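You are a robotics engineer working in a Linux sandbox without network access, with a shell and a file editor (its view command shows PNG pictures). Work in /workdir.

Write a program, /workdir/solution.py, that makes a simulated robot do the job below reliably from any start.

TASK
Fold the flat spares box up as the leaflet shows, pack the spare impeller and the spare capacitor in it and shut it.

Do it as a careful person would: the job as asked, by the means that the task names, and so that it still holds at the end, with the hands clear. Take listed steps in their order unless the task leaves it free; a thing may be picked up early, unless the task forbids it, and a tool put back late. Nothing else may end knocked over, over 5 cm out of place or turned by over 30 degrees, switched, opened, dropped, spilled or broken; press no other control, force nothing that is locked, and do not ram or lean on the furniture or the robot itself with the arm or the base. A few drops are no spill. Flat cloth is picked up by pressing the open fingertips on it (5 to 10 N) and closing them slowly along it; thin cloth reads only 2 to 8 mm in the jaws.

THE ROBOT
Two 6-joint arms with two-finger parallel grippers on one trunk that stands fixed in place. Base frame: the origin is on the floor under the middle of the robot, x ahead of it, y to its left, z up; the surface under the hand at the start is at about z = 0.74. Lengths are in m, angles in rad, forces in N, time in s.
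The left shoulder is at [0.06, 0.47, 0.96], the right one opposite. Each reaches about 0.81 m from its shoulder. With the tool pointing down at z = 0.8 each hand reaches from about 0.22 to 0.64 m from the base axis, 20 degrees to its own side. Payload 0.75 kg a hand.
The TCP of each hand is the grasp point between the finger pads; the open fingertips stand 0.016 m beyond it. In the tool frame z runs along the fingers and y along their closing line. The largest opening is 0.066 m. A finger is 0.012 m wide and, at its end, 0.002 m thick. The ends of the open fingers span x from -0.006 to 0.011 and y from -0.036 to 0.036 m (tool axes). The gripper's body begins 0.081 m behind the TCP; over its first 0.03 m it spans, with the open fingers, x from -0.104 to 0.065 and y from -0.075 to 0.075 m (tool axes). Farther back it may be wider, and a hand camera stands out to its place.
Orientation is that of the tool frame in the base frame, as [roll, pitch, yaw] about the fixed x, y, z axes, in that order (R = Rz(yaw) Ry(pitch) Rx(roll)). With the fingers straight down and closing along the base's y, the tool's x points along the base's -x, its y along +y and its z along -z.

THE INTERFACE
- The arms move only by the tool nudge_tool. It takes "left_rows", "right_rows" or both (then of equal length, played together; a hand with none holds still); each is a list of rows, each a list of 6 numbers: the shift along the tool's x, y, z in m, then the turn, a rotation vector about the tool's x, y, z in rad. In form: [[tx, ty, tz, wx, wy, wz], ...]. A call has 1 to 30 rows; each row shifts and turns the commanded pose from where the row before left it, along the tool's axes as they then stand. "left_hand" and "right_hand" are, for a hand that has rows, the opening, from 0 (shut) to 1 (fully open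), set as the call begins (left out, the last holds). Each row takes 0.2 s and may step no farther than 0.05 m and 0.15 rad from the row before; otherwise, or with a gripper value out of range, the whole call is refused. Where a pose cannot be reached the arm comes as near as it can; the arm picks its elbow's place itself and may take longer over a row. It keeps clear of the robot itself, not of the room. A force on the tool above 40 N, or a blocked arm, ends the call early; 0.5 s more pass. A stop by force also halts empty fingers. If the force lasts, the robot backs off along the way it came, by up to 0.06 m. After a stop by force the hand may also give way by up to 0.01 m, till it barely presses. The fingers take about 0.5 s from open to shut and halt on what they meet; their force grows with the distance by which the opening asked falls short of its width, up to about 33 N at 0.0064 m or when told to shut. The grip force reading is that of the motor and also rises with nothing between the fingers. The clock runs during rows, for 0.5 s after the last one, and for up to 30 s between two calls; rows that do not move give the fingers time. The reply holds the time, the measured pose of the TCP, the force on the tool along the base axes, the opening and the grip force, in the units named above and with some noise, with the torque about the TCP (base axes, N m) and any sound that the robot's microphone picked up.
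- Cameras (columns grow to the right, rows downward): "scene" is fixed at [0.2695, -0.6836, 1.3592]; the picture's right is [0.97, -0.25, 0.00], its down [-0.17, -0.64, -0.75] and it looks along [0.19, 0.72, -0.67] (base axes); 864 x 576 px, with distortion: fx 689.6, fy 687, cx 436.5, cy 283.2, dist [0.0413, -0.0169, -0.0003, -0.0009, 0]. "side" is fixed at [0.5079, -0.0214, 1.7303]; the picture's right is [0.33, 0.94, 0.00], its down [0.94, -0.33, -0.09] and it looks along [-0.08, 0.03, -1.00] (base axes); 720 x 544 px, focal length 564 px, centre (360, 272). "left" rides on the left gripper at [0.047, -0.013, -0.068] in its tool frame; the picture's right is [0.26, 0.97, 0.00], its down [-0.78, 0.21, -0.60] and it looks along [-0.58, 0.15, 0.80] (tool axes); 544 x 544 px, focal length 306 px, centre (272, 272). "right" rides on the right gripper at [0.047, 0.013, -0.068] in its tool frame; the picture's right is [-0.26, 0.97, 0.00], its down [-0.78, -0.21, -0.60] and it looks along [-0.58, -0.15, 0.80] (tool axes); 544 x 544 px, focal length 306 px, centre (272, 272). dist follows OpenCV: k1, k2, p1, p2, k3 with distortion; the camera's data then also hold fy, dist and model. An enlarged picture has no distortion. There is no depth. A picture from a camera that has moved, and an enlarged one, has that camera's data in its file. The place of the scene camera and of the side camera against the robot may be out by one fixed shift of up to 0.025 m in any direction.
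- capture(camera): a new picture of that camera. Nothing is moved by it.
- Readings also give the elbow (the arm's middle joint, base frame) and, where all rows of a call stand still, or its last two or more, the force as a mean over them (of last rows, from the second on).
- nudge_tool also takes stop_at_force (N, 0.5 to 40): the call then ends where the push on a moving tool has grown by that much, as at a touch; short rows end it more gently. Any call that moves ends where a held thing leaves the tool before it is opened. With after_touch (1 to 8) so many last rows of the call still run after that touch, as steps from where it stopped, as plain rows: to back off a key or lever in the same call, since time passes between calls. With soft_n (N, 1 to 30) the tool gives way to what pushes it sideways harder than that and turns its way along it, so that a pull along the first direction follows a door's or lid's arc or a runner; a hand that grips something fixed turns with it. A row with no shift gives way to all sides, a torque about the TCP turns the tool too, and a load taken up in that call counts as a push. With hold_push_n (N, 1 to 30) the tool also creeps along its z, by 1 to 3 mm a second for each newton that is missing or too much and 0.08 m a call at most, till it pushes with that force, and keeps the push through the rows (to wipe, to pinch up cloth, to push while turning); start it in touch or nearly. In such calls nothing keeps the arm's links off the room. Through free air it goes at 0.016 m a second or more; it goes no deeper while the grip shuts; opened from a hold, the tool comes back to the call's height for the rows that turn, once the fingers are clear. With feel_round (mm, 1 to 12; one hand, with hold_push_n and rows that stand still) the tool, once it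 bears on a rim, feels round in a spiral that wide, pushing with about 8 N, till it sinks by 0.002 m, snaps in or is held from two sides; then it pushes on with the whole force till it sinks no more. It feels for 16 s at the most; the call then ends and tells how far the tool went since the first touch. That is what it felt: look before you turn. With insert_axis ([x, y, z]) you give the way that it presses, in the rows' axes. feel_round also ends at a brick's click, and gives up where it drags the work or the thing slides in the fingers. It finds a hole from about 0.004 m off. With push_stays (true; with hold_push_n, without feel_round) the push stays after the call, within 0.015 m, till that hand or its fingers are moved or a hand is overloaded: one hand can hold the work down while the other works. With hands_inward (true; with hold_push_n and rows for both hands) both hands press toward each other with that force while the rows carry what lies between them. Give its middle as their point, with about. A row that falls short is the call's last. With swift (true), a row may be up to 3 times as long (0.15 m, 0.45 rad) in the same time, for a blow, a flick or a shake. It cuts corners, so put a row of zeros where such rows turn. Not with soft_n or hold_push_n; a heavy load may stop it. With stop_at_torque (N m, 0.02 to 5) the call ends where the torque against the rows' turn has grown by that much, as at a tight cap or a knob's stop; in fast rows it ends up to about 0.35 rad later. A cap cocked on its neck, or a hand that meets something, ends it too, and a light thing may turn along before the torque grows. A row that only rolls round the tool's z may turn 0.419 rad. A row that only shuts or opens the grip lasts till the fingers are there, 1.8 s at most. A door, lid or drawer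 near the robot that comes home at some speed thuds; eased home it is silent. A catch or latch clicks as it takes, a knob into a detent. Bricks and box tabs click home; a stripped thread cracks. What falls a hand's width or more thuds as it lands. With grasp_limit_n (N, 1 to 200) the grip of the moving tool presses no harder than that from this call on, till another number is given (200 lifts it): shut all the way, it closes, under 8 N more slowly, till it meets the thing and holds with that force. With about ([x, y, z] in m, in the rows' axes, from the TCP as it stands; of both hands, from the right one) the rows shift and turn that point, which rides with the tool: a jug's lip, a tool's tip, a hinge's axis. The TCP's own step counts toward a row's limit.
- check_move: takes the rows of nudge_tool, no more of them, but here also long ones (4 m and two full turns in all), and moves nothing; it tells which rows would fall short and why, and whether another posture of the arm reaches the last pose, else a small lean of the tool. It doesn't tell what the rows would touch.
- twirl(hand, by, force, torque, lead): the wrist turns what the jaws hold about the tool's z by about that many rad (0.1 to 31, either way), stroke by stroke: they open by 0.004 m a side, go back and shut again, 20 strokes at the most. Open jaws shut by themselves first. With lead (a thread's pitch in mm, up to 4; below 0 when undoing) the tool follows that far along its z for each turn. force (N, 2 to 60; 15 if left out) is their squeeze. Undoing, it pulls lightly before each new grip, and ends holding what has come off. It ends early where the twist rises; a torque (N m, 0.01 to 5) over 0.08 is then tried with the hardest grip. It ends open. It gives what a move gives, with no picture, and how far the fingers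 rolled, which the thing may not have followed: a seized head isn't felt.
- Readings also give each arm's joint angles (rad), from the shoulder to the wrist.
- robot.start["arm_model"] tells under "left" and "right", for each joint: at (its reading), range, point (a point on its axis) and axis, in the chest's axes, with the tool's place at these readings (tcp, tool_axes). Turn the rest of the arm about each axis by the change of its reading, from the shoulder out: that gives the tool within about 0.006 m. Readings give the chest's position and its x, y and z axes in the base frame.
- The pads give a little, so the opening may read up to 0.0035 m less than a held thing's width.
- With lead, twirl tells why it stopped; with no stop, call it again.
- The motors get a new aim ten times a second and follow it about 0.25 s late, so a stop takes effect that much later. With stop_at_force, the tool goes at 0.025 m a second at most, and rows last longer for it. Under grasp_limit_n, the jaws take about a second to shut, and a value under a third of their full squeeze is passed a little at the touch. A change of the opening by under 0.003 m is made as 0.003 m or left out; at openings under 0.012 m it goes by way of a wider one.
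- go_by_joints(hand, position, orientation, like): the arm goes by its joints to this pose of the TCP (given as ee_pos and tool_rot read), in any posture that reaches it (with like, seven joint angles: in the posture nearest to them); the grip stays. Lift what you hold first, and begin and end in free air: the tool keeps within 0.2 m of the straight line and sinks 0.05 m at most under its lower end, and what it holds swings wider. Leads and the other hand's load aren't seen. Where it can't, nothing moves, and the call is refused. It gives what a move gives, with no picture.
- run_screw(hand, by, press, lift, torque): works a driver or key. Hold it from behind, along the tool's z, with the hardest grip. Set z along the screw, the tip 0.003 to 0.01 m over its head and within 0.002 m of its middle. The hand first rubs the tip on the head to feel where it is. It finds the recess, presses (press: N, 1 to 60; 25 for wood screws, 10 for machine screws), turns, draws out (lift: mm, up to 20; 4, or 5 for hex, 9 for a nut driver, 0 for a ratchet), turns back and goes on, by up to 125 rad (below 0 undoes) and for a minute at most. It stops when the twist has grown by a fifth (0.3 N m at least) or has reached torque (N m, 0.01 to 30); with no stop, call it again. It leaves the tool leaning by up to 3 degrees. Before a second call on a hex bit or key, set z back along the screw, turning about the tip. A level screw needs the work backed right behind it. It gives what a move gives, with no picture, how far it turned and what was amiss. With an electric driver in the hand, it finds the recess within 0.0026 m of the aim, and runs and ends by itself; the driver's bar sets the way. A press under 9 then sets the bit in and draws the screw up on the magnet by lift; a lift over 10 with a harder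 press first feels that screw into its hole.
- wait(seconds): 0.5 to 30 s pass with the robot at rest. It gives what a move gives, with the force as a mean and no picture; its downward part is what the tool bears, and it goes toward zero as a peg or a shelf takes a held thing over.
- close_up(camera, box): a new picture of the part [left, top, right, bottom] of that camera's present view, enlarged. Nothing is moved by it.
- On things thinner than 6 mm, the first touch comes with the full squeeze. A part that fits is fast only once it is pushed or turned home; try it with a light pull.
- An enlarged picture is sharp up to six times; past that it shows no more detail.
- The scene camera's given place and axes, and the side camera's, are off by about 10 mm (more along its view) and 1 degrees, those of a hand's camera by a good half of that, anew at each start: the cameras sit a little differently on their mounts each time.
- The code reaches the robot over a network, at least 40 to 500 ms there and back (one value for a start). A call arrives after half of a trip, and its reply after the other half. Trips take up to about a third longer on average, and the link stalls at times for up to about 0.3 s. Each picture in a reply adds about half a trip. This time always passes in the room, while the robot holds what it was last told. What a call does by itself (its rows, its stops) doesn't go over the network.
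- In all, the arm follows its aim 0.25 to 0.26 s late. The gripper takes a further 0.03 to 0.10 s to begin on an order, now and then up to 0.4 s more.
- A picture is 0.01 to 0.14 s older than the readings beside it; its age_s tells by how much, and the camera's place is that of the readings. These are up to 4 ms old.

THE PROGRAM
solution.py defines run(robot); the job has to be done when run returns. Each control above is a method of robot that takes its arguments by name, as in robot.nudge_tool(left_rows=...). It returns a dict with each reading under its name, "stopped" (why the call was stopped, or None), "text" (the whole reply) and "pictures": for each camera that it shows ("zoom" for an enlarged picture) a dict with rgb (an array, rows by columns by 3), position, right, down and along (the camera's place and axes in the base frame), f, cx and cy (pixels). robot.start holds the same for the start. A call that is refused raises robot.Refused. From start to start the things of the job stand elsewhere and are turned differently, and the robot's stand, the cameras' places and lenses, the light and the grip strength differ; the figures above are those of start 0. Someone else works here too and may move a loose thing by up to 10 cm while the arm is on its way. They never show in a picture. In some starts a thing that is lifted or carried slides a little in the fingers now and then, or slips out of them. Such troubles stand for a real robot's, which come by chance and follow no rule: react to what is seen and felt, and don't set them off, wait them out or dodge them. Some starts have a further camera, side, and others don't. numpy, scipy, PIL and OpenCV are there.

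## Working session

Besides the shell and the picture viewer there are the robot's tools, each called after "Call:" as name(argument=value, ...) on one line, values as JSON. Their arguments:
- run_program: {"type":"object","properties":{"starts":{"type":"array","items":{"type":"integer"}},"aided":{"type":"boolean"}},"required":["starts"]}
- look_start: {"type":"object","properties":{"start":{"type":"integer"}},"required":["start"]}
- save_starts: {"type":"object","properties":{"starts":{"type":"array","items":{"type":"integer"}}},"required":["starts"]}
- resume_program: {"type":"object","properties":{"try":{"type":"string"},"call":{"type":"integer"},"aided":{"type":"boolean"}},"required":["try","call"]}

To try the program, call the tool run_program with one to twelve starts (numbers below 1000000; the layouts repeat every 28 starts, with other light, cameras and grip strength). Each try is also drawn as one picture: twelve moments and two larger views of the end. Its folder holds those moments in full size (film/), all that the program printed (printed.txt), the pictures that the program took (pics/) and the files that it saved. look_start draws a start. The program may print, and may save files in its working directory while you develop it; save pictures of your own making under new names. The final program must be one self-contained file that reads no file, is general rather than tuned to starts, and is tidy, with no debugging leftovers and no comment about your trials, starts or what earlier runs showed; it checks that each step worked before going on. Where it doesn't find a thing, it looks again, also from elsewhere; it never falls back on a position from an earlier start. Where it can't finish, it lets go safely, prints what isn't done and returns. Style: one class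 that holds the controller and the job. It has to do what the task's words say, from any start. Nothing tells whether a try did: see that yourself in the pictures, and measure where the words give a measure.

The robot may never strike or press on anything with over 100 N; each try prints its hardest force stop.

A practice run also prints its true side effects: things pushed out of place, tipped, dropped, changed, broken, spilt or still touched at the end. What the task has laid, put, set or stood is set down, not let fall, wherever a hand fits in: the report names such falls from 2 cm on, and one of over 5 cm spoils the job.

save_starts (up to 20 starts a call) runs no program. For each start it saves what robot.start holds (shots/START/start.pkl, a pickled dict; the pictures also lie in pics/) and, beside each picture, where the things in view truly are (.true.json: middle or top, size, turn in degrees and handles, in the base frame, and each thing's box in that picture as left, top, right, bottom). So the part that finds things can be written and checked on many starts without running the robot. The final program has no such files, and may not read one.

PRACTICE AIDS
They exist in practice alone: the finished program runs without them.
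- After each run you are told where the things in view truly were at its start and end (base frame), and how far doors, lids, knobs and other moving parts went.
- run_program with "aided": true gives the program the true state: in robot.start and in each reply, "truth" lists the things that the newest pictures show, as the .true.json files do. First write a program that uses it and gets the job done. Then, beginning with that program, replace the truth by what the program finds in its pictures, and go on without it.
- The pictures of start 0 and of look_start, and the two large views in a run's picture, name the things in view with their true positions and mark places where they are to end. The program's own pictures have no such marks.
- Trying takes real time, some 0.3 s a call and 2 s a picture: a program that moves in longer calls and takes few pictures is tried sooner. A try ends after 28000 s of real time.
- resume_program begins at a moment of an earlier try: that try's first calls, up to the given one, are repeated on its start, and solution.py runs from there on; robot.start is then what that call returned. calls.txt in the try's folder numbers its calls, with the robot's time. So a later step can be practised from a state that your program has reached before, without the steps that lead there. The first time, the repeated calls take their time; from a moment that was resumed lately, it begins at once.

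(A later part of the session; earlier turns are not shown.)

```bash
cd /workdir/new; ls -la; cat f0_geometry.py
```

```text
total 100
drwxr-xr-x 2 agent agent  4096 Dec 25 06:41 .
drwxr-xr-x 9 agent agent  4096 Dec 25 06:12 ..
-rw-r--r-- 1 agent agent  1939 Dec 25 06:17 dry.py
-rw-r--r-- 1 agent agent  1869 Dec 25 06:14 dv0.py
-rw-r--r-- 1 agent agent  6239 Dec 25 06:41 dv1.py
-rw-r--r-- 1 agent agent 11790 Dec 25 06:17 f0_geometry.py
-rw-r--r-- 1 agent agent  8238 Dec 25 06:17 f1_motion.py
-rw-r--r-- 1 agent agent 17967 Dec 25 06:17 f2_sight.py
-rw-r--r-- 1 agent agent  2661 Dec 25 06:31 f3_hands.py
-rw-r--r-- 1 agent agent 10402 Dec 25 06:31 f4_tray.py
-rwxr-xr-x 1 agent agent   372 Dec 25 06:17 mk.sh
-rw-r--r-- 1 agent agent   278 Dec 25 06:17 x1.py
-rw-r--r-- 1 agent agent   137 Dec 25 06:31 x2.py
-rw-r--r-- 1 agent agent   485 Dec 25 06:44 x3.py
"""Fold the flat spares box, pack the impeller and the capacitor in it and shut it.

Lengths are in mm, forces in N, joint angles in rad and all other angles in degrees.
The job is laid out in the box frame: its origin lies under the middle of the bottom,
y points to the lid, z up and x away from the robot.
"""
import cv2
import numpy as np
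from scipy.spatial.transform import Rotation

HANDS = ('left', 'right')
X, Y, Z = np.eye(3)
MIRROR = np.diag([1., -1., 1.])
TABLE = 740.

# The right arm; the left one is its mirror image.
SHOULDER = np.array([60., -470., 960.])
UPPER_ARM, CRANK, FOREARM, HAND = np.hypot(300, 60), np.arctan2(60, 300), 300., 200.
JOINT_STIFFNESS = np.array([200e3, 285e3, 400e3, 70e3, 300e3, 19e3])
OPEN = 66.

# A fingertip in the tool frame: its end, its two corners along x and its thickness.
TIP_Z, TIP_X, TIP_THICKNESS = 16., (-1.5, 8.3), 2.3

# The rig's errors, and their spread: each arm's joint offsets, each camera's turn and shift.
RIG = {'left': slice(0, 12), 'right': slice(12, 24), 'scene': slice(24, 30), 'side': slice(30, 36)}
RIG_SPREAD = np.r_[np.tile(np.repeat([.02, .04, .005, .8], 3), 2), np.tile(np.repeat([.02, 15.], 3), 2)]

# Poses of the right hand, mirrored for the left, that show the rig's errors: place, heading, tilts about x and y.
SURVEY = (340, -140, 250, 90, 0, 15)
CALIBRATION = ((400, 20, 130, 330, 40, 20), (340, 0, 100, 60, -20, -30), (380, -180, 160, 90, 30, 30),
               (360, -180, 130, 180, -30, -20), (320, -180, 160, 120, 40, -10), (420, -40, 100, 210, 30, 20),
               (420, -120, 130, 270, 20, -20), (380, -20, 100, 300, -20, -30))
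ASIDE = (330, -340, 230, 90, 0, 0)

# The blank. A panel is (parent, point on its crease, direction away from the crease, outline).
CARD = 2.9
SIDE_X, SIDE_EDGE, EAR_Y, EAR_EDGE, WING_X = 96.5, 144., 73.3, 142.3, 92.1
FRONT_Y, TOP_Y, INNER_Y, INNER_EDGE = -76.7, -123.7, -130.4, -175.6
BACK_Y, LID_Y, FLAP_Y, FLAP_EDGE = 76.5, 123.4, 266.5, 305.
CENTRE_PANELS = {
    'base': (None, None, None, [(SIDE_X, FRONT_Y), (SIDE_X, BACK_Y)]),
    'front': ('base', (0, FRONT_Y), (0, -1), [(98, TOP_Y), (98, FRONT_Y)]),
    'top': ('front', (0, TOP_Y), (0, -1), [(94, INNER_Y), (94, TOP_Y)]),
    'inner': ('top', (0, INNER_Y), (0, -1), [(91.2, INNER_EDGE), (94, INNER_Y)]),
    'back': ('base', (0, BACK_Y), (0, 1), [(96.7, BACK_Y), (96.7, LID_Y)]),
    'lid': ('back', (0, LID_Y), (0, 1), [(92.8, LID_Y), (92.8, FLAP_Y)]),
    'flap': ('lid', (0, FLAP_Y), (0, 1), [(87.4, FLAP_Y), (76, FLAP_EDGE)])}
PAIRED_PANELS = {
    'side': ('base', (SIDE_X, 0), (1, 0), [(SIDE_X, -EAR_Y), (SIDE_EDGE, -EAR_Y), (SIDE_EDGE, EAR_Y), (SIDE_X, EAR_Y)]),
    'front ear': ('side', (0, -EAR_Y), (0, -1),
                  [(100.4, -133), (132.2, -133), (142.2, -113), (142.2, -EAR_Y), (100.4, -EAR_Y)]),
    'back ear': ('side', (0, EAR_Y), (0, 1),
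                 [(100.4, EAR_Y), (142.2, EAR_Y), (142.2, 108.4), (132, 127.6), (100.4, 127.6)]),
    'wing': ('lid', (WING_X, 0), (1, 0),
             [(92.8, 128.6), (99.3, 130.3), (110.5, 140.1), (121.8, 154.9), (131.4, 172), (131.4, 243.7), (92.8, 259.5)]),
    'tab': ('inner', None, None, [(38, -178.5), (69.5, -178.5), (70.6, INNER_EDGE), (37, INNER_EDGE)])}
NEAR, FAR = -1, 1

# Card against the bench, as a step in the logarithm of red over blue.
CARD_STEP = 0.36


def unit(vector):
    return np.asarray(vector, float) / np.linalg.norm(vector)


def spin(vector):
    """The rotation matrix of a rotation vector."""
    return Rotation.from_rotvec(vector).as_matrix()


def unspin(rotation):
    return Rotation.from_matrix(rotation).as_rotvec()


def turn(axis, degrees):
    return spin(np.asarray(axis, float) * np.radians(degrees))


def about_y(angle):
    return np.array([[np.cos(angle), 0, np.sin(angle)], [0, 1, 0], [-np.sin(angle), 0, np.cos(angle)]])


def about_z(angle):
    return np.array([[np.cos(angle), -np.sin(angle), 0], [np.sin(angle), np.cos(angle), 0], [0, 0, 1]])


def down(heading, lean=0.):
    """The tool pointing down, its closing line at this heading, its tips leaning toward its own x."""
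    closing = about_z(np.radians(heading)) @ X
    return np.column_stack([np.cross(closing, -Z), closing, -Z]) @ about_y(np.radians(lean))


def forward(hand, q):
    """Place and rotation of the tool at these joint angles."""
    forearm = about_z(q[0]) @ about_y(q[1] + q[2])
    rotation = forearm @ about_z(q[3]) @ about_y(q[4]) @ about_z(q[5])
    place = (SHOULDER + about_z(q[0]) @ about_y(q[1] + CRANK) @ Z * UPPER_ARM
             + forearm @ Z * FOREARM + rotation @ Z * HAND)
    return (MIRROR @ place, MIRROR @ rotation @ MIRROR) if hand == 'left' else (place, rotation)


def inverse(hand, place, rotation, near=None):
    """Joint angles for a tool pose: with the wrist bent down, or else nearest to the given ones."""
    if hand == 'left':
        place, rotation = MIRROR @ place, MIRROR @ rotation @ MIRROR
    wrist = place - rotation @ Z * HAND - SHOULDER
    reach = np.linalg.norm(wrist)
    if reach >= UPPER_ARM + FOREARM:
        raise RuntimeError(f'the {hand} hand cannot reach far enough')
    pan, slope = np.arctan2(wrist[1], wrist[0]), np.arctan2(np.hypot(*wrist[:2]), wrist[2])
    upper = slope - np.arccos((UPPER_ARM ** 2 + reach ** 2 - FOREARM ** 2) / (2 * UPPER_ARM * reach))
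    lower = slope + np.arccos((FOREARM ** 2 + reach ** 2 - UPPER_ARM ** 2) / (2 * FOREARM * reach))
    rest = (about_z(pan) @ about_y(lower)).T @ rotation
    both = [np.array([pan, upper - CRANK, lower - upper + CRANK, np.arctan2(s * rest[1, 2], s * rest[0, 2]),
                      s * np.arccos(np.clip(rest[2, 2], -1, 1)), np.arctan2(s * rest[2, 1], -s * rest[2, 0])])
            for s in (1, -1)]
    if near is None:
        return both[0]
    return min((q + 2 * np.pi * np.round((near - q) / (2 * np.pi)) for q in both), key=lambda q: np.abs(q - near).sum())


def list_panels():
    """All panels, parents first; those that come in pairs are named (kind, NEAR or FAR)."""
    panels = {name: (*crease, np.array(half + [(-x, y) for x, y in half[::-1]], float))
              for name, (*crease, half) in CENTRE_PANELS.items()}
    for side in (NEAR, FAR):
        for kind, (parent, point, away, outline) in PAIRED_PANELS.items():
            flip = np.array([side, 1.])
            panels[kind, side] = ((parent, side) if parent in PAIRED_PANELS else parent,
                                  point and flip * point, away and flip * away, flip * outline)
    return panels


PANELS = list_panels()


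def fold(angles):
    """For each panel the rotation and shift that take it from the flat blank to these crease angles."""
    placed = {}
    for name, (parent, point, away, _) in PANELS.items():
        rotation, shift = placed[parent] if parent else (np.eye(3), np.zeros(3))
        if angles.get(name):
            pivot, bend = np.r_[point, CARD / 2], turn([away[1], -away[0], 0], angles[name])
            rotation, shift = rotation @ bend, shift + rotation @ (pivot - bend @ pivot)
        placed[name] = rotation, shift
    return placed


def sample_edges():
    """Points every 5 mm along the panels' edges, in pairs for the two faces: panel, place, direction."""
    rows = []
    for index, (*_, outline) in enumerate(PANELS.values()):
        for a, b in zip(outline, np.roll(outline, -1, 0)):
            count = int(np.linalg.norm(b - a) / 5)
            rows += [(index, *(a + (b - a) * (k + .5) / count), z, *unit(b - a), 0)
                     for k in range(count) for z in (0, CARD)]
    rows = np.array(rows)
    return rows[:, 0].astype(int), rows[:, 1:4], rows[:, 4:]


EDGE_PANEL, EDGE_POINT, EDGE_DIRECTION = sample_edges()


def edges(angles):
    """The edge samples and their directions at these crease angles."""
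    rotations, shifts = (np.array(part)[EDGE_PANEL] for part in zip(*fold(angles).values()))
    return np.einsum('nij,nj->ni', rotations, EDGE_POINT) + shifts, np.einsum('nij,nj->ni', rotations, EDGE_DIRECTION)


def slabs(angles):
    """The corners of each panel at these crease angles."""
    return [np.array([(x, y, z) for z in (0, CARD) for x, y in PANELS[name][3]]) @ rotation.T + shift
            for name, (rotation, shift) in fold(angles).items()]


def finger_edges(gap):
    """Points on the outlines of the fingers in the tool frame, their directions and points further in."""
    points, directions = [], []
    for side in (1, -1):
        inner, outer = side * gap / 2, side * (gap / 2 + TIP_THICKNESS)
        for start, direction, steps in (((TIP_X[0], inner), (-.347, side * .093, -1), np.linspace(2, 35, 12)),
                                        ((TIP_X[1], outer), (.208, side * .416, -1), np.linspace(2, 35, 12)),
                                        ((TIP_X[1], inner), (-1, 0, 0), np.linspace(1.2, 8.6, 10))):
            points += [np.r_[start, TIP_Z] + step * np.array(direction) for step in steps]
            directions += [unit(direction)] * len(steps)
    points = np.array(points)
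    inside = np.c_[0 * points[:, 0], np.sign(points[:, 1]) * (gap / 2 + 1.75 + (TIP_Z - points[:, 2]) / 4), points[:, 2] - 3]
    return points, np.array(directions), inside


def project(picture, points):
    """Pixels of points that are given in the frame of the picture's camera."""
    depth = np.maximum(points[..., 2], 1.)
    a, b = points[..., 0] / depth, points[..., 1] / depth
    if picture.get('dist') is not None:
        k1, k2, p1, p2, k3 = picture['dist']
        r = np.minimum(a * a + b * b, 1.5)
        gain = 1 + k1 * r + k2 * r ** 2 + k3 * r ** 3
        a, b = a * gain + 2 * p1 * a * b + p2 * (r + 2 * a * a), b * gain + p1 * (r + 2 * b * b) + 2 * p2 * a * b
    return np.stack([picture['cx'] - .5 + picture['f'] * a, picture['cy'] - .5 + picture.get('fy', picture['f']) * b], -1)


def across(picture, points, directions):
    """Unit normals, in the picture, of edges through these points."""
    along = project(picture, points + .1 * directions) - project(picture, points)
    return np.c_[-along[:, 1], along[:, 0]] / (np.linalg.norm(along, axis=1, keepdims=True) + 1e-12)


def sample(image, pixels):
    """Values of a one-channel image between its pixels; 0 outside it."""
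    flat = pixels.reshape(-1, 2).astype('f4')
    grid = np.vstack([flat, np.zeros((-len(flat) % 1024 + 1024, 2), 'f4')]).reshape(-1, 1024, 2)
    return cv2.remap(image, grid, None, cv2.INTER_LINEAR).ravel()[:len(flat)].reshape(pixels.shape[:-1])


def falling_edges(image, pixels, normals, width):
    """Where the image falls most steeply along each normal, within so many pixels, and by how much."""
    steps = np.arange(-width - 1, width + 1.1, .5)
    values = sample(image, pixels[:, None] + steps[:, None] * normals[:, None])
    fall, steps = values[:, :-4] - values[:, 4:], steps[2:-2]
    best = np.argmax(fall * np.exp(-.3 * (steps / width) ** 2), 1)
    peak = fall[np.arange(len(best)), best]
    weight = np.clip(fall - .6 * peak[:, None], 0, None) * (np.abs(steps - steps[best, None]) < 2)
    return pixels + normals * ((weight * steps).sum(1) / (weight.sum(1) + 1e-9))[:, None], peak


def silhouette(picture, bodies):
    """A mask of convex bodies whose corners are given in the camera's frame."""
    mask, nearest = np.zeros(picture['rgb'].shape[:2], 'u1'), 15.
    for corners in bodies:
        ahead, behind = corners[corners[:, 2] >= nearest], corners[corners[:, 2] < nearest]
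        if len(ahead):
            part = (ahead[:, None, 2:] - nearest) / (ahead[:, None, 2:] - behind[:, 2:])
            cut = (ahead[:, None] + (behind - ahead[:, None]) * part).reshape(-1, 3)
            pixels = np.clip(project(picture, np.vstack([ahead, cut])), -1e5, 1e5)
            cv2.fillConvexPoly(mask, cv2.convexHull(np.round(pixels * 16).astype('i4')), 1, shift=4)
    return mask.astype('f4')
```

```bash
cd /workdir/new; cat f1_motion.py f3_hands.py
```

```text
class BoxPacker:
    """Calibrates the arms on the blank, tracks the box in the cameras and does the job."""

    def __init__(self, robot):
        self.robot, self.reply = robot, robot.start
        self.cameras = [name for name in RIG if name in HANDS or name in robot.start['pictures']]
        self.rig, self.rig_weight = np.zeros(36), np.diag(RIG_SPREAD ** -2)
        # The box frame is left-handed when the lid lies on the right, so that one plan serves both ways.
        self.origin, self.axes, self.angles, self.table = np.array([420., -60., TABLE]), np.eye(3), {}, TABLE
        self.front, self.rear, self.handed = 'right', 'left', np.eye(3)
        self.tip = {hand: self.fingertip() for hand in HANDS}
        self.joints, self.command, self.trailing, self.force = {}, {}, {}, {}

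    # ------------------------------------------------------------------ moving

    def call(self, control, **arguments):
        reply = getattr(self.robot, control)(**arguments)
        if 'left_ee_pos' in reply:
            self.reply = reply
        return reply

    def gap(self, hand):
        return self.reply[hand + '_finger_gap'] * 1000

    def push(self, hand):
        """The force on the tool, in the box frame."""
        return self.axes.T @ self.reply[hand + '_force']

    def reading(self, hand):
        """The pose of the tool as the robot reads it."""
        return (np.array(self.reply[hand + '_ee_pos']) * 1000,
                Rotation.from_euler('xyz', self.reply[hand + '_tool_rot']).as_matrix())

    def read_joints(self, hand):
        return inverse(hand, *self.reading(hand), np.delete(self.reply[hand + '_joint angles'], 2))

    @staticmethod
    def fingertip(y=0., x=sum(TIP_X) / 2):
        """A point at the end of the fingers, in the tool frame."""
        return np.array([x, y, TIP_Z])

    def pose(self, hand, q):
        """The true place of the hand's working tip and the rotation of its tool, in the box frame."""
        place, rotation = forward(hand, q + self.rig[RIG[hand]][:6])
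        rotation = self.axes.T @ rotation @ self.handed
        return self.axes.T @ (place - self.origin) + rotation @ self.tip[hand], rotation

    def aim(self, hand):
        return self.pose(hand, self.joints[hand])

    def place(self, hand):
        """Where the working tip has got to."""
        return self.pose(hand, self.read_joints(hand))[0]

    def solve(self, hand, place, rotation, near=None):
        """The joint readings at which the working tip truly has this pose."""
        offsets = self.rig[RIG[hand]][:6]
        return inverse(hand, self.origin + self.axes @ (place - rotation @ self.tip[hand]),
                       self.axes @ rotation @ self.handed, None if near is None else near + offsets) - offsets

    def restart(self, hand, q=None):
        """Set the robot's command to known joint angles; by default to where the arm stands."""
        q = self.read_joints(hand) if q is None else q
        place, rotation = forward(hand, q)
        self.call('go_by_joints', hand=hand, position=(place / 1000).tolist(),
                  orientation=Rotation.from_matrix(rotation).as_euler('xyz').tolist(), like=np.insert(q, 2, 0).tolist())
        self.joints[hand], self.command[hand] = q, (place, rotation)
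        self.trailing[hand], self.force[hand] = np.zeros(6), np.zeros(3)

    def lead(self, hand, q, force):
        """The pose to command so that the soft arm comes to q and pushes with this force."""
        self.trailing[hand] = np.clip(self.trailing[hand] + (q - self.joints[hand]) / .002, -1, 1)
        self.joints[hand], self.force[hand] = q, force
        place, rotation = forward('right', q)
        outward = about_z(q[0]) @ X
        wrist = (place - rotation @ Z * HAND - SHOULDER) @ outward / 1000
        overhang = rotation @ Z @ outward * HAND / 1000
        sag = np.array([0, 55 * wrist + 20 * overhang - 2.5, 5.3, -1.5, 1, 0]) / 1000
        friction = np.array([3, 4.5 + 35 * wrist, 9.3, 2.5, 6.2, 3.2]) / 1000
        levers = (np.array([forward(hand, q + step)[0] for step in np.eye(6) * 1e-5]) - forward(hand, q)[0]) / 1e-5
        return forward(hand, q + self.trailing[hand] * friction - sag + levers @ self.axes @ force / JOINT_STIFFNESS)

    def follow(self, paths, gaps, **options):
        """Run equally long paths of (joint angles, force). Returns whether they ran to their end."""
        rows = {hand: [] for hand in paths}
        for steps in zip(*paths.values()):
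            shifts = {}
            for hand, (q, force) in zip(paths, steps):
                (place, rotation), goal = self.command[hand], self.lead(hand, q, force)
                shifts[hand] = rotation.T @ (goal[0] - place) / 1000, unspin(rotation.T @ goal[1])
                self.command[hand] = goal
            parts = 1 + int(max(max(np.linalg.norm(v) / .049, np.linalg.norm(w) / .148) for v, w in shifts.values()))
            for hand, (v, w) in shifts.items():
                rows[hand] += [(np.r_[spin(w * k / parts).T @ v, w] / parts).tolist() for k in range(parts)]
        options.update({hand + '_hand': gap / OPEN for hand, gap in gaps.items()})
        for first in range(0, max(map(len, rows.values())), 30):
            reply = self.call('nudge_tool', **{hand + '_rows': r[first:first + 30] for hand, r in rows.items()}, **options)
            if reply['stopped']:
                for hand in HANDS:
                    self.restart(hand)
                return False
        return True

    def move(self, goals, gaps=None, step=25., stay=0, **options):
        """Move working tips in straight lines through their goals, each (place, rotation, force).

        What is None or left out of a goal is kept. The force is what the tip exerts on top of holding its place.
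        """
        count = max(map(len, goals.values()))
        now = {hand: (*self.aim(hand), self.force[hand]) for hand in goals}
        near, paths = dict(self.joints), {hand: [] for hand in goals}
        for k in range(count):
            ahead = {hand: [old if new is None else np.asarray(new, float)
                            for old, new in zip(now[hand], (*way[min(k, len(way) - 1)], None, None, None))]
                     for hand, way in goals.items()}
            turns = {hand: unspin(now[hand][1].T @ ahead[hand][1]) for hand in goals}
            parts = 1 + int(max(max(np.linalg.norm(ahead[hand][0] - now[hand][0]) / step,
                                    np.linalg.norm(turns[hand]) / .14) for hand in goals))
            for hand in goals:
                (place, rotation, force), (end, _, end_force) = now[hand], ahead[hand]
                for part in np.arange(1, parts + 1) / parts:
                    near[hand] = self.solve(hand, place + (end - place) * part, rotation @ spin(turns[hand] * part), near[hand])
                    paths[hand].append((near[hand], force + (end_force - force) * part))
            now = ahead
        return self.follow({hand: path + path[-1:] * stay for hand, path in paths.items()}, gaps or {}, **options)

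    def go(self, hand, *goals, gap=None, **options):
        """The same for one hand."""
        return self.move({hand: goals or [()]}, None if gap is None else {hand: gap}, **options)

    def swing(self, goals, gaps=None):
        """Go through free air by the joints, to a (place, rotation) for each hand."""
        self.swing_joints({hand: self.solve(hand, np.asarray(place, float), rotation)
                           for hand, (place, rotation) in goals.items()}, gaps)

    def swing_joints(self, ends, gaps=None):
        parts = 1 + int(max(np.max(np.abs(q - self.joints[hand]) / [.08, .08, .1, .14, .14, .14]) for hand, q in ends.items()))
        paths = {hand: [(step, np.zeros(3)) for step in np.linspace(self.joints[hand], q, parts + 1)[1:]]
                 for hand, q in ends.items()}
        if not self.follow(paths, gaps or {}):
            raise RuntimeError('an arm was stopped on its way')

    @staticmethod
    def posture(x, y, z, heading, about_x, about_y):
        """Joint angles, the same for either arm, of a pose of the right hand over the bench."""
        return inverse('right', np.array([x, y, TABLE + z]), turn(X, about_x) @ turn(Y, about_y) @ down(heading))

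    # ------------------------------------------------------------------ small skills

    def approach(self, goals, gaps=None, creases=None):
        """Bring hands to poses over the box, and aim again after a fresh look."""
        for _ in range(3):
            self.swing(goals, gaps)
            if self.locate(creases) and all(np.linalg.norm(self.aim(hand)[0] - place) < 15 for hand, (place, _) in goals.items()):
                return
        raise RuntimeError('the box could not be seen from the working pose')

    def park(self, hand):
        self.swing({hand: ((-60, 300, 170), down(0, -10)) if hand == self.rear else ((-60, -230, 170), down(180, -10))})

    def rise(self, hand, height=80., gap=None):
        """Take the force off a hand and lift it straight up."""
        place = self.aim(hand)[0]
        self.go(hand, (place + 4 * Z, None, (0, 0, 0)), (place + height * Z,), gap=gap)

    def press(self, hand, force):
        """Trim the downward push of a hand that rests on the box."""
        for _ in range(3):
            missing = force - (self.push(hand)[2] - 4)
            if abs(missing) < 3:
                return
            self.go(hand, (None, None, self.force[hand] - Z * np.clip(missing, -8, 9)))

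    def hold_down(self, hand, spot, rotation, force, look=True):
        """Pin the box to the bench with both open fingertips."""
        self.tip[hand] = self.fingertip(x=TIP_X[int(rotation[2, 0] < 0)])
        (self.approach if look else self.swing)({hand: ((*spot, 85), rotation)}, {hand: OPEN})
        self.go(hand, ((*spot, 12), rotation))
        self.go(hand, ((*spot, CARD), rotation, -7 * Z), step=3)
        self.press(hand, force)

    def way_to(self, x, y):
        """The shift and turn, in the box frame, that bring the box square to this place on the bench."""
        square = self.axes.T @ self.handed
        return (self.axes.T @ (self.handed @ [x, y, self.table] - self.origin),
                np.degrees(np.arctan2(square[1, 0], square[0, 0])))

    def expect(self, shift, angle):
        """Note that the box has been moved by this much."""
        self.origin, self.axes = self.origin + self.axes @ shift, self.axes @ turn(Z, angle)

    def carry(self, hand, x, y):
        """Slide the box that the hand holds to a place on the bench."""
        (shift, angle), (place, rotation) = self.way_to(x, y), self.aim(hand)
        if self.go(hand, *[(shift * k + turn(Z, angle * k) @ place, turn(Z, angle * k) @ rotation)
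                           for k in (.25, .5, .75, 1)], step=12):
            self.expect(shift, angle)

    def holds_card(self, hand):
        return .8 < self.gap(hand) < 4.5
```

```bash
cd /workdir/new; cat f4_tray.py; cat dv0.py dv1.py dry.py mk.sh x1.py x2.py x3.py
```

```text
    # ------------------------------------------------------------------ folding the tray

    def place_blank(self, x, y):
        """Drag the blank, with a fingertip of each hand on it, to where both hands reach all of it."""
        spots = {self.front: np.array([0., -100., CARD]), self.rear: np.array([0., 200., CARD])}
        tools = {self.front: down(180, -20), self.rear: down(0, -20)}
        for _ in range(5):
            shift, angle = self.way_to(x, y)
            if np.linalg.norm(shift) < 8 and abs(angle) < 2.5:
                return
            self.tip = {hand: self.fingertip(x=TIP_X[1]) for hand in HANDS}
            self.approach({hand: (spots[hand] + 70 * Z, tools[hand]) for hand in HANDS}, {hand: OPEN for hand in HANDS})
            shift, angle = self.way_to(x, y)
            self.move({hand: [(spots[hand] + 11 * Z, tools[hand])] for hand in HANDS}, {hand: 0 for hand in HANDS})
            self.move({hand: [(spots[hand], None, -8 * Z)] for hand in HANDS}, step=4)
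            ways = {hand: [shift * k + turn(Z, angle * k) @ spots[hand] for k in (.25, .5, .75, 1)] for hand in HANDS}
            self.move({hand: [(place, None, 5 * unit(way[-1] - spots[hand]) - 8 * Z) for place in way]
                       for hand, way in ways.items()}, step=8)
            self.move({hand: [(way[-1] + 6 * Z, None, (0, 0, 0)), (way[-1] + 70 * Z,)] for hand, way in ways.items()},
                      {hand: 0 for hand in HANDS})
            self.expect(shift, angle)
            self.locate()
        raise RuntimeError('the blank could not be slid into reach')

    def grip_ear_edges(self, side, lean):
        """Take a flat back ear by its long edges: one fingertip outside it, the other in the slit beside it."""
        hand, out, upright, gap = self.rear, side * X, down(0, lean), 42.6

        def at(outside, z, roll=8., force=None):
            return out * (EAR_EDGE + outside) + (0, 100, z), turn(side * Y, roll) @ upright, force

        for _ in range(4):
            self.tip[hand] = self.fingertip(side * gap / 2, TIP_X[1])
            self.approach({hand: at(6, 70)[:2]}, {hand: gap})
            self.go(hand, at(6, 20))
            self.go(hand, at(6, 8), at(6, 0, force=-2 * Z), step=4)
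            z = self.place(hand)[2]
            self.go(hand, at(5, z + .4, force=(0, 0, 0)), at(-3, z + .4), at(-5, z - .5), step=2)
            outside = self.place(hand) @ out - EAR_EDGE
            self.go(hand, at(outside - 1, z, 8, -2 * out - 3 * Z),
                    *[at(outside - 2, z, roll, -2 * out - 7 * Z) for roll in (6, 4, 2, 0, -1)], stay=1)
            self.go(hand, at(outside - 1, z, 0, -7 * Z), gap=0, stay=3)
            if 37 < self.gap(hand) < 43:
                self.tip[hand] = self.fingertip(-side * 21., TIP_X[1])
                return
            self.rise(hand, 60)
        raise RuntimeError('a back ear could not be gripped')

    def start_side(self, side, lean, next_place):
        """Crease a side wall by its ear far enough to get a finger under it, and slide the blank on."""
        hand = self.rear
        for _ in range(3):
            self.grip_ear_edges(side, lean)
            place, rotation = self.aim(hand)
            hinge = np.array([place[0] - 3.9 * side, 0, CARD / 2])
            if self.go(hand, *[(hinge + turn(-side * Y, a) @ (place + 2 * Z - hinge) + Z * min(a, 10) / 5,
                                turn(-side * Y, a) @ (rotation if a < 3 else down(0, -10)), (0, 0, 0))
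                               for a in np.linspace(0, 52, 11)], stay=1):
                self.carry(hand, *next_place)
            place = self.aim(hand)[0]
            self.go(hand, (), (place + 8 * Z,), (place + (-5 * side, 0, 30),), (place + (-5 * side, 0, 70),), gap=52)
            self.angles['side', side] = 22.
            self.locate({('side', side): 10.})
            if self.angles['side', side] > 15:
                return
        raise RuntimeError('a side wall would not lift')

    def overfold(self, hand, hinge, out, upright, width):
        """Push a raised flap over almost flat and hold it there, so that it springs back to about square."""
        self.tip[hand] = self.fingertip(np.sign(upright[:, 1] @ out) * OPEN / 2, TIP_X[1])
        size = width / 47.5

        def at(outside, z, roll=0.):
            return hinge + out * outside * size + Z * z * size, turn(np.cross(out, Z), roll) @ upright

        self.swing({hand: (hinge + out * (width + 4.5) + 85 * Z, upright)}, {hand: OPEN})
        self.go(hand, (hinge + out * (width + 4.5) + 30 * Z,), (hinge + out * (width + 4.5) + 6 * Z,))
        self.go(hand, at(44, 6), at(39, 14), at(32, 22, 2), at(23, 28, 4), at(12, 30, 6), at(0, 30, 8),
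                at(-22, 31, 10), at(-31, 27, 10), at(-35, 20, 10), at(-38, 15, 10), step=6, stay=1)
        for k in range(6):
            self.go(hand, (None, None, self.force[hand] - Z * np.clip(22 - self.push(hand)[2], -6, 6)), stay=7)
            if k > 2 and self.place(hand)[2] < 16 * size:
                break
        self.call('wait', seconds=4)
        self.go(hand, (*at(-30, 28, 8), (0, 0, 0)), at(-22, 36, 4), at(-5, 55), (hinge + 80 * Z,), step=12)

    def fold_sides(self):
        self.place_blank(395, -10)
        self.start_side(FAR, -22, (415, -10))
        self.start_side(NEAR, -10, (385, -30))
        self.park(self.rear)
        self.hold_down(self.front, (0, -50), down(0, 30), 14)
        for side in (NEAR, FAR):
            self.overfold(self.rear, np.array([side * SIDE_X, 55, 0]), side * X, down(0, -20), SIDE_EDGE - SIDE_X)
            self.angles.update({('side', side): 91., ('front ear', side): -31., ('back ear', side): -31.})
        self.rise(self.front)
        self.locate({name: 6. for name in self.angles})

    def fold_ear(self, hand, side, end):
        """Pinch an ear from above and twist it well past square. end is -1 at the front and 1 at the back."""
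        name = ('front ear' if end < 0 else 'back ear', side)
        hinge = np.array([side * SIDE_X, end * EAR_Y, 35.])
        self.tip[hand] = self.fingertip()

        def at(angle, upright, above=0.):
            twist = turn(Z, side * end * angle)
            return hinge + twist @ Y * end * 36 + above * Z, twist @ upright

        def roll_needed(upright):
            first = last = self.solve(hand, *at(start, upright))
            for angle in range(0, 161, 20):
                last = self.solve(hand, *at(angle, upright), last)
            return max(abs(first[5]), abs(last[5]))

        start = max(self.angles.get(name, 0.), -21.)
        upright = min((down(0), down(180)), key=roll_needed)
        self.swing({hand: at(start, upright, 50)}, {hand: 48})
        self.go(hand, at(start, upright))
        self.go(hand, gap=0, stay=3)
        done = self.holds_card(hand) and self.go(hand, *[at(a, upright) for a in np.linspace(start, 160, 24)[1:]], stay=1)
        if done:
            self.call('wait', seconds=2.5)
            done = self.holds_card(hand) and self.go(hand, *[at(a, upright) for a in np.linspace(160, 92, 10)[1:]])
        place = self.aim(hand)[0]
        self.go(hand, (), (place + 3 * Z,), (place + 25 * Z,), (place + 55 * Z,), gap=26)
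        if done:
            self.angles[name] = 89.
        return done

    def fold_front_ears(self):
        self.hold_down(self.rear, (0, 170), down(0, -15), 8)
        for side in (NEAR, FAR):
            self.fold_ear(self.front, side, -1)
            self.locate(retreat=False)
        self.rise(self.rear)
        self.locate()

    def raise_front(self):
        """Lift the blank by a side wall, slide a finger under the front wall's edge and crease that wall upward."""
        hand, holder = self.front, self.rear
        self.tip[holder], self.tip[hand] = self.fingertip(), self.fingertip(-28.)
        wall, upright = np.array([-SIDE_X, 40., 28.]), down(0, -20)
        under, fork = np.array([0., -156., 14.]), turn(X, 52) @ down(90)
        self.approach({holder: (wall + 55 * Z, upright), hand: (under + (0, -50, 25), fork)}, {holder: 44, hand: 56})
        self.go(holder, (wall, upright))
        self.go(holder, gap=0, stay=3)
        self.move({holder: [(wall + (18, 0, 62), turn(Y, 18) @ upright)], hand: [(under - 45 * Y, fork)]}, step=10)
        self.go(hand, (under,), step=10)
        self.go(holder, (wall, upright), step=10)
        self.go(holder, (), (wall + 5 * Z,), (wall + 60 * Z,), (wall + (60, 30, 80),), gap=40)
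        self.hold_down(holder, (0, 30), down(180, 38), 14, look=False)

        def at(angle, radius=76.):
            return np.array([0, FRONT_Y - 1.5, CARD / 2]) + turn(X, -angle) @ Y * -radius, fork

        self.go(hand, *[at(a) for a in (20, 30, 40, 50)], *[at(a, 72) for a in (60, 70, 80, 90, 96)], step=8, stay=1)
        self.call('wait', seconds=5)
        self.go(hand, *[at(a, 72) for a in (80, 65, 50)], (at(50, 72)[0] - 40 * fork[:, 2],))
        self.angles['front'] = 51.
        self.locate({'front': 6., 'top': 3., 'inner': 3.}, retreat=False)

    def roll_inner_wall(self):
        """Roll the inner wall over the ears with one finger, then squeeze both walls till the tabs click."""
        hand, gap = self.front, 40.
        self.tip[hand] = self.fingertip(gap / 2 + 1)

        def at(front, top, inner, radius, tilt, force=None):
            rotation, shift = fold({'front': front, 'top': top, 'inner': inner})['inner']
            return rotation @ (0, INNER_Y - radius, 0) + shift, turn(X, tilt) @ down(90), force

        self.go(hand, ((0, -175, 95), turn(X, 45) @ down(90)), ((0, -175, 70),), gap=gap)
        self.go(hand, *[at(f, 0, 0, 24, 45) for f in (48, 62, 76, 88)], step=8)
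        self.snapshot('s1')
        self.go(hand, at(90, 12, 4, 24, 42, 7 * Y), at(90, 30, 4, 25, 40, 7 * Y - 3 * Z), at(90, 50, 4, 26, 36, 4 * Y - 5 * Z), step=4)
        self.go(hand, at(89, 70, 4, 28, 32, Y - 6 * Z), at(89, 90, 4, 30, 26, -7 * Z), step=4)
        self.snapshot('s2')
        self.go(hand, at(89, 92, 20, 30, 18, -2 * Y - 9 * Z), at(89, 92, 40, 30, 8, -4 * Y - 7 * Z), step=4)
        self.snapshot('s3')
        self.tip[hand] = self.fingertip()
        self.go(hand, ((0, -70, 22), turn(X, 3) @ down(90), -3 * Z), ((0, -73.4, 17), down(90)), gap=0, step=3, stay=5, grasp_limit_n=30)
        self.snapshot('s4')
        self.go(hand, (None, None, (0, 0, 0)), ((0, -73.4, 22),), ((0, -73.4, 80),), gap=40, grasp_limit_n=200)
        self.snapshot('s5')

# ---------------------------------------------------------------- development overlay
import pickle,copy,sys
from PIL import Image
QLO=np.array([-3.054,-1.815,0.035,-3.054,-1.833,-3.054]); QHI=np.array([3.054,1.222,3.107,3.054,2.199,3.054])
BOXES={'rail':(-28,22,-75,75,-108,-78),'motor':(-45,25,-40,40,-150,-90),'brk':(-105,-30,-23,23,-140,-81),'cam':(25,68,-32,32,-100,-58),'wrist':(-22,22,-35,35,-220,-140)}
def _pts(b):
    lo,hi=np.array(b[::2],float),np.array(b[1::2],float); g=[np.linspace(l,u,max(2,int((u-l)/14)+1)) for l,u in zip(lo,hi)]
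    G=np.stack(np.meshgrid(*g),-1).reshape(-1,3); return G[((G==lo)|(G==hi)).any(1)]
BP={k:_pts(b) for k,b in BOXES.items()}
def body(h,q,g):
    p,R=forward(h,q); w=p-R@Z*HAND; e=SHOULDER+about_z(q[0])@about_y(q[1]+CRANK)@Z*UPPER_ARM; e=MIRROR@e if h=='left' else e
    P={k:v@R.T+p for k,v in BP.items()}
    F=[(xx,s*(g/2+yy),16-d) for s in (1,-1) for d in np.linspace(0,60,9) for xx in (8.3+.21*d,-1.5-.35*d) for yy in (.09*d,2.3+min(.42*d,22))]
    P['fing']=np.array(F)@R.T+p
    u=unit(e-w); a=unit(np.cross(u,Z)); b=np.cross(u,a)
    P['arm']=np.array([w+u*d+a*i+b*j for d in range(0,300,25) for i in(-22,22) for j in(-22,22)])
    return P,p,R
def sdf(P,b):
    lo,hi=np.array(b[::2]),np.array(b[1::2]); d=np.maximum(lo-P,P-hi); return (np.linalg.norm(np.maximum(d,0),axis=1)+np.minimum(d.max(1),0)).min()
def wrist_reach(q): p,R=forward('right',q); return np.linalg.norm(p-R@Z*HAND-SHOULDER)
TRUE={'front wall':'front','wall top':'top','inner wall':'inner','back wall':'back','lid':'lid','lid flap':'flap'}
for _w,_k in (('right',1),('left',-1)): TRUE.update({_w+' side':('side',_k),_w+' front ear':('front ear',_k),_w+' back ear':('back ear',_k),_w+' lid wing':('wing',_k)})
def short(n): return n if isinstance(n,str) else {'side':'side','front ear':'ear','back ear':'rear','wing':'wing'}[n[0]]+'-+'[n[1]>0]
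LOG=open('log.txt','w'); DRY=False; STATE=None
def log(*a): print(*a,file=LOG,flush=True)
I=lambda v:','.join(str(int(round(e))) for e in v)
class Dev(BoxPacker):
    calls=0; quiet=False
    def __init__(s,robot,state=None):
        super().__init__(robot); s.truth={}; s.oldA={}; s.oldP=''; s.grip={h:66 for h in HANDS}; s.first=robot.start['pictures']; s.note(robot.start)
        if state: s.__dict__.update(state); robot.start['pictures']=s.first; s.quiet=s.keep_views=False
    def note(s,r):
        for t in r.get('truth',[]) or []: s.truth[t['name'].replace('flat spares box','').strip()]=t
    def call(s,name,**kw):
        s.calls+=1; r=super().call(name,**kw); s.note(r)
        if r.get('stopped'): log('STOP',r['stopped'][:150])
        if name in('nudge_tool','wait'):
            ex=[l[:200] for l in r['text'].split('\n') if l and not l.startswith(('left_','right_','left joints','right joints','chest','clock','stops so','stopped in'))]
            if ex: log('   TEXT',ex)
        return r
    def mark(s,name):
        if DRY: return
        d={k:v for k,v in s.__dict__.items() if k not in('robot','reply')}; d['calls']=s.calls
        d['first']={c:{**p,'rgb':np.zeros((*p['rgb'].shape[:2],0),'u1')} for c,p in s.first.items()}
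        pickle.dump(d,open(f'state_{name}.pkl','wb')); log('MARK',name,s.calls)
    def trueA(s):
        f=lambda n:n if isinstance(n,str) or s.front=='right' else (n[0],-n[1])
        return {f(TRUE[k]):v['now'] for k,v in s.truth.items() if k in TRUE}
    def info(s):
        if '' not in s.truth: return ''
        t=s.truth['']; A=s.trueA(); ch={k:v for k,v in A.items() if abs(v-s.oldA.get(k,0))>1.5}; s.oldA.update(ch)
        now=f"@{I(np.array(t['centre'])*1000)} {t['yaw']:.0f} {t['tilt']}"; old=s.oldP; s.oldP=now
        return '| '+' '.join(f'{short(k)}={v:.0f}' for k,v in ch.items())+(' '+now if now!=old else '')
    def where(s):
        f=sys._getframe(2)
        while f.f_code.co_name in('go','move','swing','swing_joints','follow','track','locate'): f=f.f_back
        return f.f_code.co_name[:11]+':'+str(f.f_lineno-f.f_code.co_firstlineno)
    def follow(s,paths,gaps,**kw):
        s.grip.update(gaps); tag=s.where()
        if DRY: s.clear({h:[q for q,_ in v] for h,v in paths.items()},tag)
        ok=super().follow(paths,gaps,**kw)
        if not DRY and not s.quiet and not tag.startswith(('find_bl','survey','approach','park')):
            for h in paths: p=s.place(h); log(f"{tag} {h[0]} {I(p)} e{I(p-s.aim(h)[0])} F{I(s.push(h))} g{s.gap(h):.1f}/{s.reply[h+'_finger_force']:.0f}",s.info())
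        return ok
    def track(s,views,creases,reach):
        o,A=s.origin.copy(),dict(s.angles); ok=super().track(views,creases,reach); T=s.trueA()
        e=f"err {I(s.origin[:2]-np.array(s.truth['']['centre'][:2])*1000)} {(np.degrees(np.arctan2(s.axes[0,1],s.axes[1,1]))+s.truth['']['yaw']+180)%360-180:.1f}" if '' in s.truth else ''
        log('  see',s.where(),s.calls,'ok' if ok else 'FAIL',' '.join(f"{v['fitted']}/{v['tested']}" for v in views),'moved',I((s.origin-o)[:2]),e,' '.join(f'{short(k)}={s.angles.get(k,0):.0f}({T.get(k,np.nan):.0f})' for k,v in creases.items() if v>2.5 or abs(s.angles.get(k,0)-T.get(k,s.angles.get(k,0)))>4),s.info())
        if not ok or getattr(s,'keep_views',False): pickle.dump((views,o,s.axes,A,s.rig,creases,T),open(f'see{s.calls:03d}.pkl','wb'))
        return ok
    def calibrate(s,views,reach):
        ok=super().calibrate(views,reach); log('calib',ok,' '.join(f"{v['fitted']}/{v['tested']}" for v in views),I(s.origin),s.info(),'slack',round(max(np.linalg.norm(v['slack'][3:]) for v in views),1))
        if not ok: pickle.dump((views,s.origin,s.axes,{},s.rig,{},{}),open(f'see{s.calls:03d}.pkl','wb'))
        return ok
    def locate(s,*a,**k): return True if DRY else super().locate(*a,**k)
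    def gap(s,h): return (40 if s.where().startswith('grip_ear') or sys._getframe(1).f_code.co_name=='grip_ear_edges' else 2) if DRY else super().gap(h)
    def press(s,*a):
        if not DRY: super().press(*a)
    def snapshot(s,name,P=(0,-60,30),half=120,cam='scene'):
        if DRY: return
        if cam in HANDS: Image.fromarray(s.call('capture',camera=cam)['pictures'][cam]['rgb']).save(name+'.png'); return
        v=s.as_view(cam,s.first[cam]); R,t=s.to_camera(v); c=R@P+t; u=project(v,c); k=v['f']*half/c[2]; Hh,W=v['rgb'].shape[:2]
        Image.fromarray(s.call('close_up',camera=cam,box=[int(max(0,u[0]-k*1.4)),int(max(0,u[1]-k)),int(min(W,u[0]+k*1.4)),int(min(Hh,u[1]+k))])['pictures']['zoom']['rgb']).save(name+'.png')
    def clear(s,qs,tag):
        n=max(len(v) for v in qs.values()); worst={}
        def low(k,d,lim):
            if d<lim and d<worst.get(k,99): worst[k]=d
        T=fold(s.angles)
        for k in sorted({*range(0,n,2),n-1}):
            Bd={h:body(h,qs[h][k] if h in qs else s.joints[h],s.grip[h]) for h in HANDS}
            for h,g in (HANDS,HANDS[::-1]):
                _,p,R=Bd[g]
                for a,P in Bd[h][0].items():
                    L=(P-p)@R
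                    if np.linalg.norm(L,axis=1).min()<260:
                        for b,box in BOXES.items(): low(f'{h[0]}.{a}-{b}',sdf(L,box),14)
                    if h in qs:
                        low(f'{h[0]}.{a}-plate',sdf(P,(-500,165,-600,600,0,830)),14); low(f'{h[0]}.{a}-leaflet',sdf(P-np.outer(P[:,2]-740,[.35,0,0]),(615,900,-300,300,0,1000)),5)
                        if a!='fing':
                            low(f'{h[0]}.{a}-table',P[:,2].min()-740,10); Lb=(P-s.origin)@s.axes
                            if Lb[:,2].min()<280:
                                for nm,(Q,t) in T.items():
                                    if t.any(): pl=PANELS[nm][3]; low(f'{h[0]}.{a}-{nm}',sdf((Lb-t)@Q,(pl[:,0].min(),pl[:,0].max(),pl[:,1].min(),pl[:,1].max(),0,3)),8)
                        elif tag.startswith(('find','appr','park','surv')): low(f'{h[0]}.fing-table',P[:,2].min()-740,25)
                if h in qs:
                    q=qs[h][k]; low(h[0]+'.reach',606-wrist_reach(q),14); low(h[0]+'.q5',np.degrees(abs(q[4])),17); low(h[0]+'.limit',np.degrees(min((q-QLO).min(),(QHI-q).min())),5)
        if worst: log('   !!',tag,' '.join(f'{k}={v:.0f}' for k,v in sorted(worst.items(),key=lambda e:e[1])[:4]))
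import sys,os,pickle
os.chdir('/workdir/tmp'); src=open('/workdir/solution.py').read().replace("LOG=open('log.txt','w')","LOG=sys.stdout")
M={}; exec(src,M); M['DRY']=True
import numpy as np
from scipy.spatial.transform import Rotation as Rot
class Fake:
    Refused=RuntimeError
    def __init__(s):
        s.p={'left':(np.array([.34,.14,1.01]),M['down'](90)),'right':(np.array([.32,-.15,1.04]),M['down'](90))}; s.t=0
        if M['STATE']: s.p={h:(p/1000,R) for h,(p,R) in M['STATE']['command'].items()}
        s.start=s.rep()
    def rep(s):
        r={'stopped':None,'text':'','clock':s.t,'pictures':{}}
        for h,(p,R) in s.p.items():
            try: q=M['inverse'](h,p*1000,R)
            except RuntimeError: q=np.zeros(6); print('command out of reach',h)
            r.update({h+'_ee_pos':p,h+'_tool_rot':Rot.from_matrix(R).as_euler('xyz'),h+'_force':np.array([0,0,22.]),h+'_finger_gap':.066,h+'_finger_force':0,h+'_joint angles':np.insert(q,2,0)})
        return r
    def go_by_joints(s,hand,position,orientation,like=None): s.p[hand]=(np.array(position),Rot.from_euler('xyz',orientation).as_matrix()); s.t+=1; return s.rep()
    def wait(s,seconds): s.t+=seconds; return s.rep()
    def nudge_tool(s,**kw):
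        for h in s.p:
            p,R=s.p[h]
            for w in kw.get(h+'_rows',[]): p=p+R@w[:3]; R=R@M['spin'](w[3:]); n=len(kw[h+'_rows'])
            s.p[h]=(p,R)
        s.t+=0.2*n+0.7; return s.rep()
def find_blank(s):
    for h in M['HANDS']: s.restart(h)
    for h,o in (M['HANDS'],M['HANDS'][::-1]):
        s.swing_joints({h:s.posture(*M['SURVEY']),o:s.posture(*M['ASIDE'])})
        for p in M['CALIBRATION']+(M['ASIDE'],): s.swing_joints({h:s.posture(*p)})
    a=[float(v) for v in sys.argv[1:4]] or (387,-17,-14); s.origin=np.array([a[0],a[1],740.]); s.axes=M['turn'](M['Z'],a[2])
M['Dev'].find_blank=find_blank; M['Dev'].place=lambda s,h:s.aim(h)[0]
f=Fake(); M['run'](f); print('time',round(f.t))
#!/bin/sh
# mk.sh script.py [state.pkl]
cd /workdir/new; cat f[0-8]_*.py dv0.py dv1.py $1 > ../solution.py
[ -n "$2" ] && python -c "
import base64,sys,zlib
open('/workdir/solution.py','a').write('import base64,zlib\nSTATE=pickle.loads(zlib.decompress(base64.b64decode(%r)))\n'%base64.b64encode(zlib.compress(open('$2','rb').read())))"
python dry.py 2>&1 | tail -${N:-14}
def run(robot):
    x=Dev(robot,STATE); x.keep_views=True
    x.find_blank(); x.mark('found'); x.quiet=True
    x.fold_sides(); x.mark('sides')
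    x.fold_front_ears(); x.mark('ears'); x.quiet=False
    x.raise_front(); x.mark('raised')
    x.roll_inner_wall(); x.mark('front')
def run(robot):
    x=Dev(robot,STATE); x.keep_views=True
    x.raise_front(); x.mark('raised')
    x.roll_inner_wall(); x.mark('front')
def run(robot):
    s=Dev(robot,STATE); hand=s.front
    s.tip[hand]=s.fingertip(); Zm=lambda n:s.snapshot(n,(50,-65,15),45)
    s.go(hand,((0,-71,15),down(90),(0,0,0)),((0,-73.4,15),),gap=0,step=3,stay=3)
    for k in range(8):
        s.go(hand,((0,-73.4,17),None,(0,0,2)),gap=0,stay=5)
        if s.gap(hand)<9.5: break
    Zm('s1')
    s.go(hand,((0,-73.4,13),None,-6*Z),stay=3); Zm('s2')
    s.go(hand,(None,None,(0,0,0)),((0,-73.4,22),),((0,-73.4,90),),gap=50); s.snapshot('s3')
```

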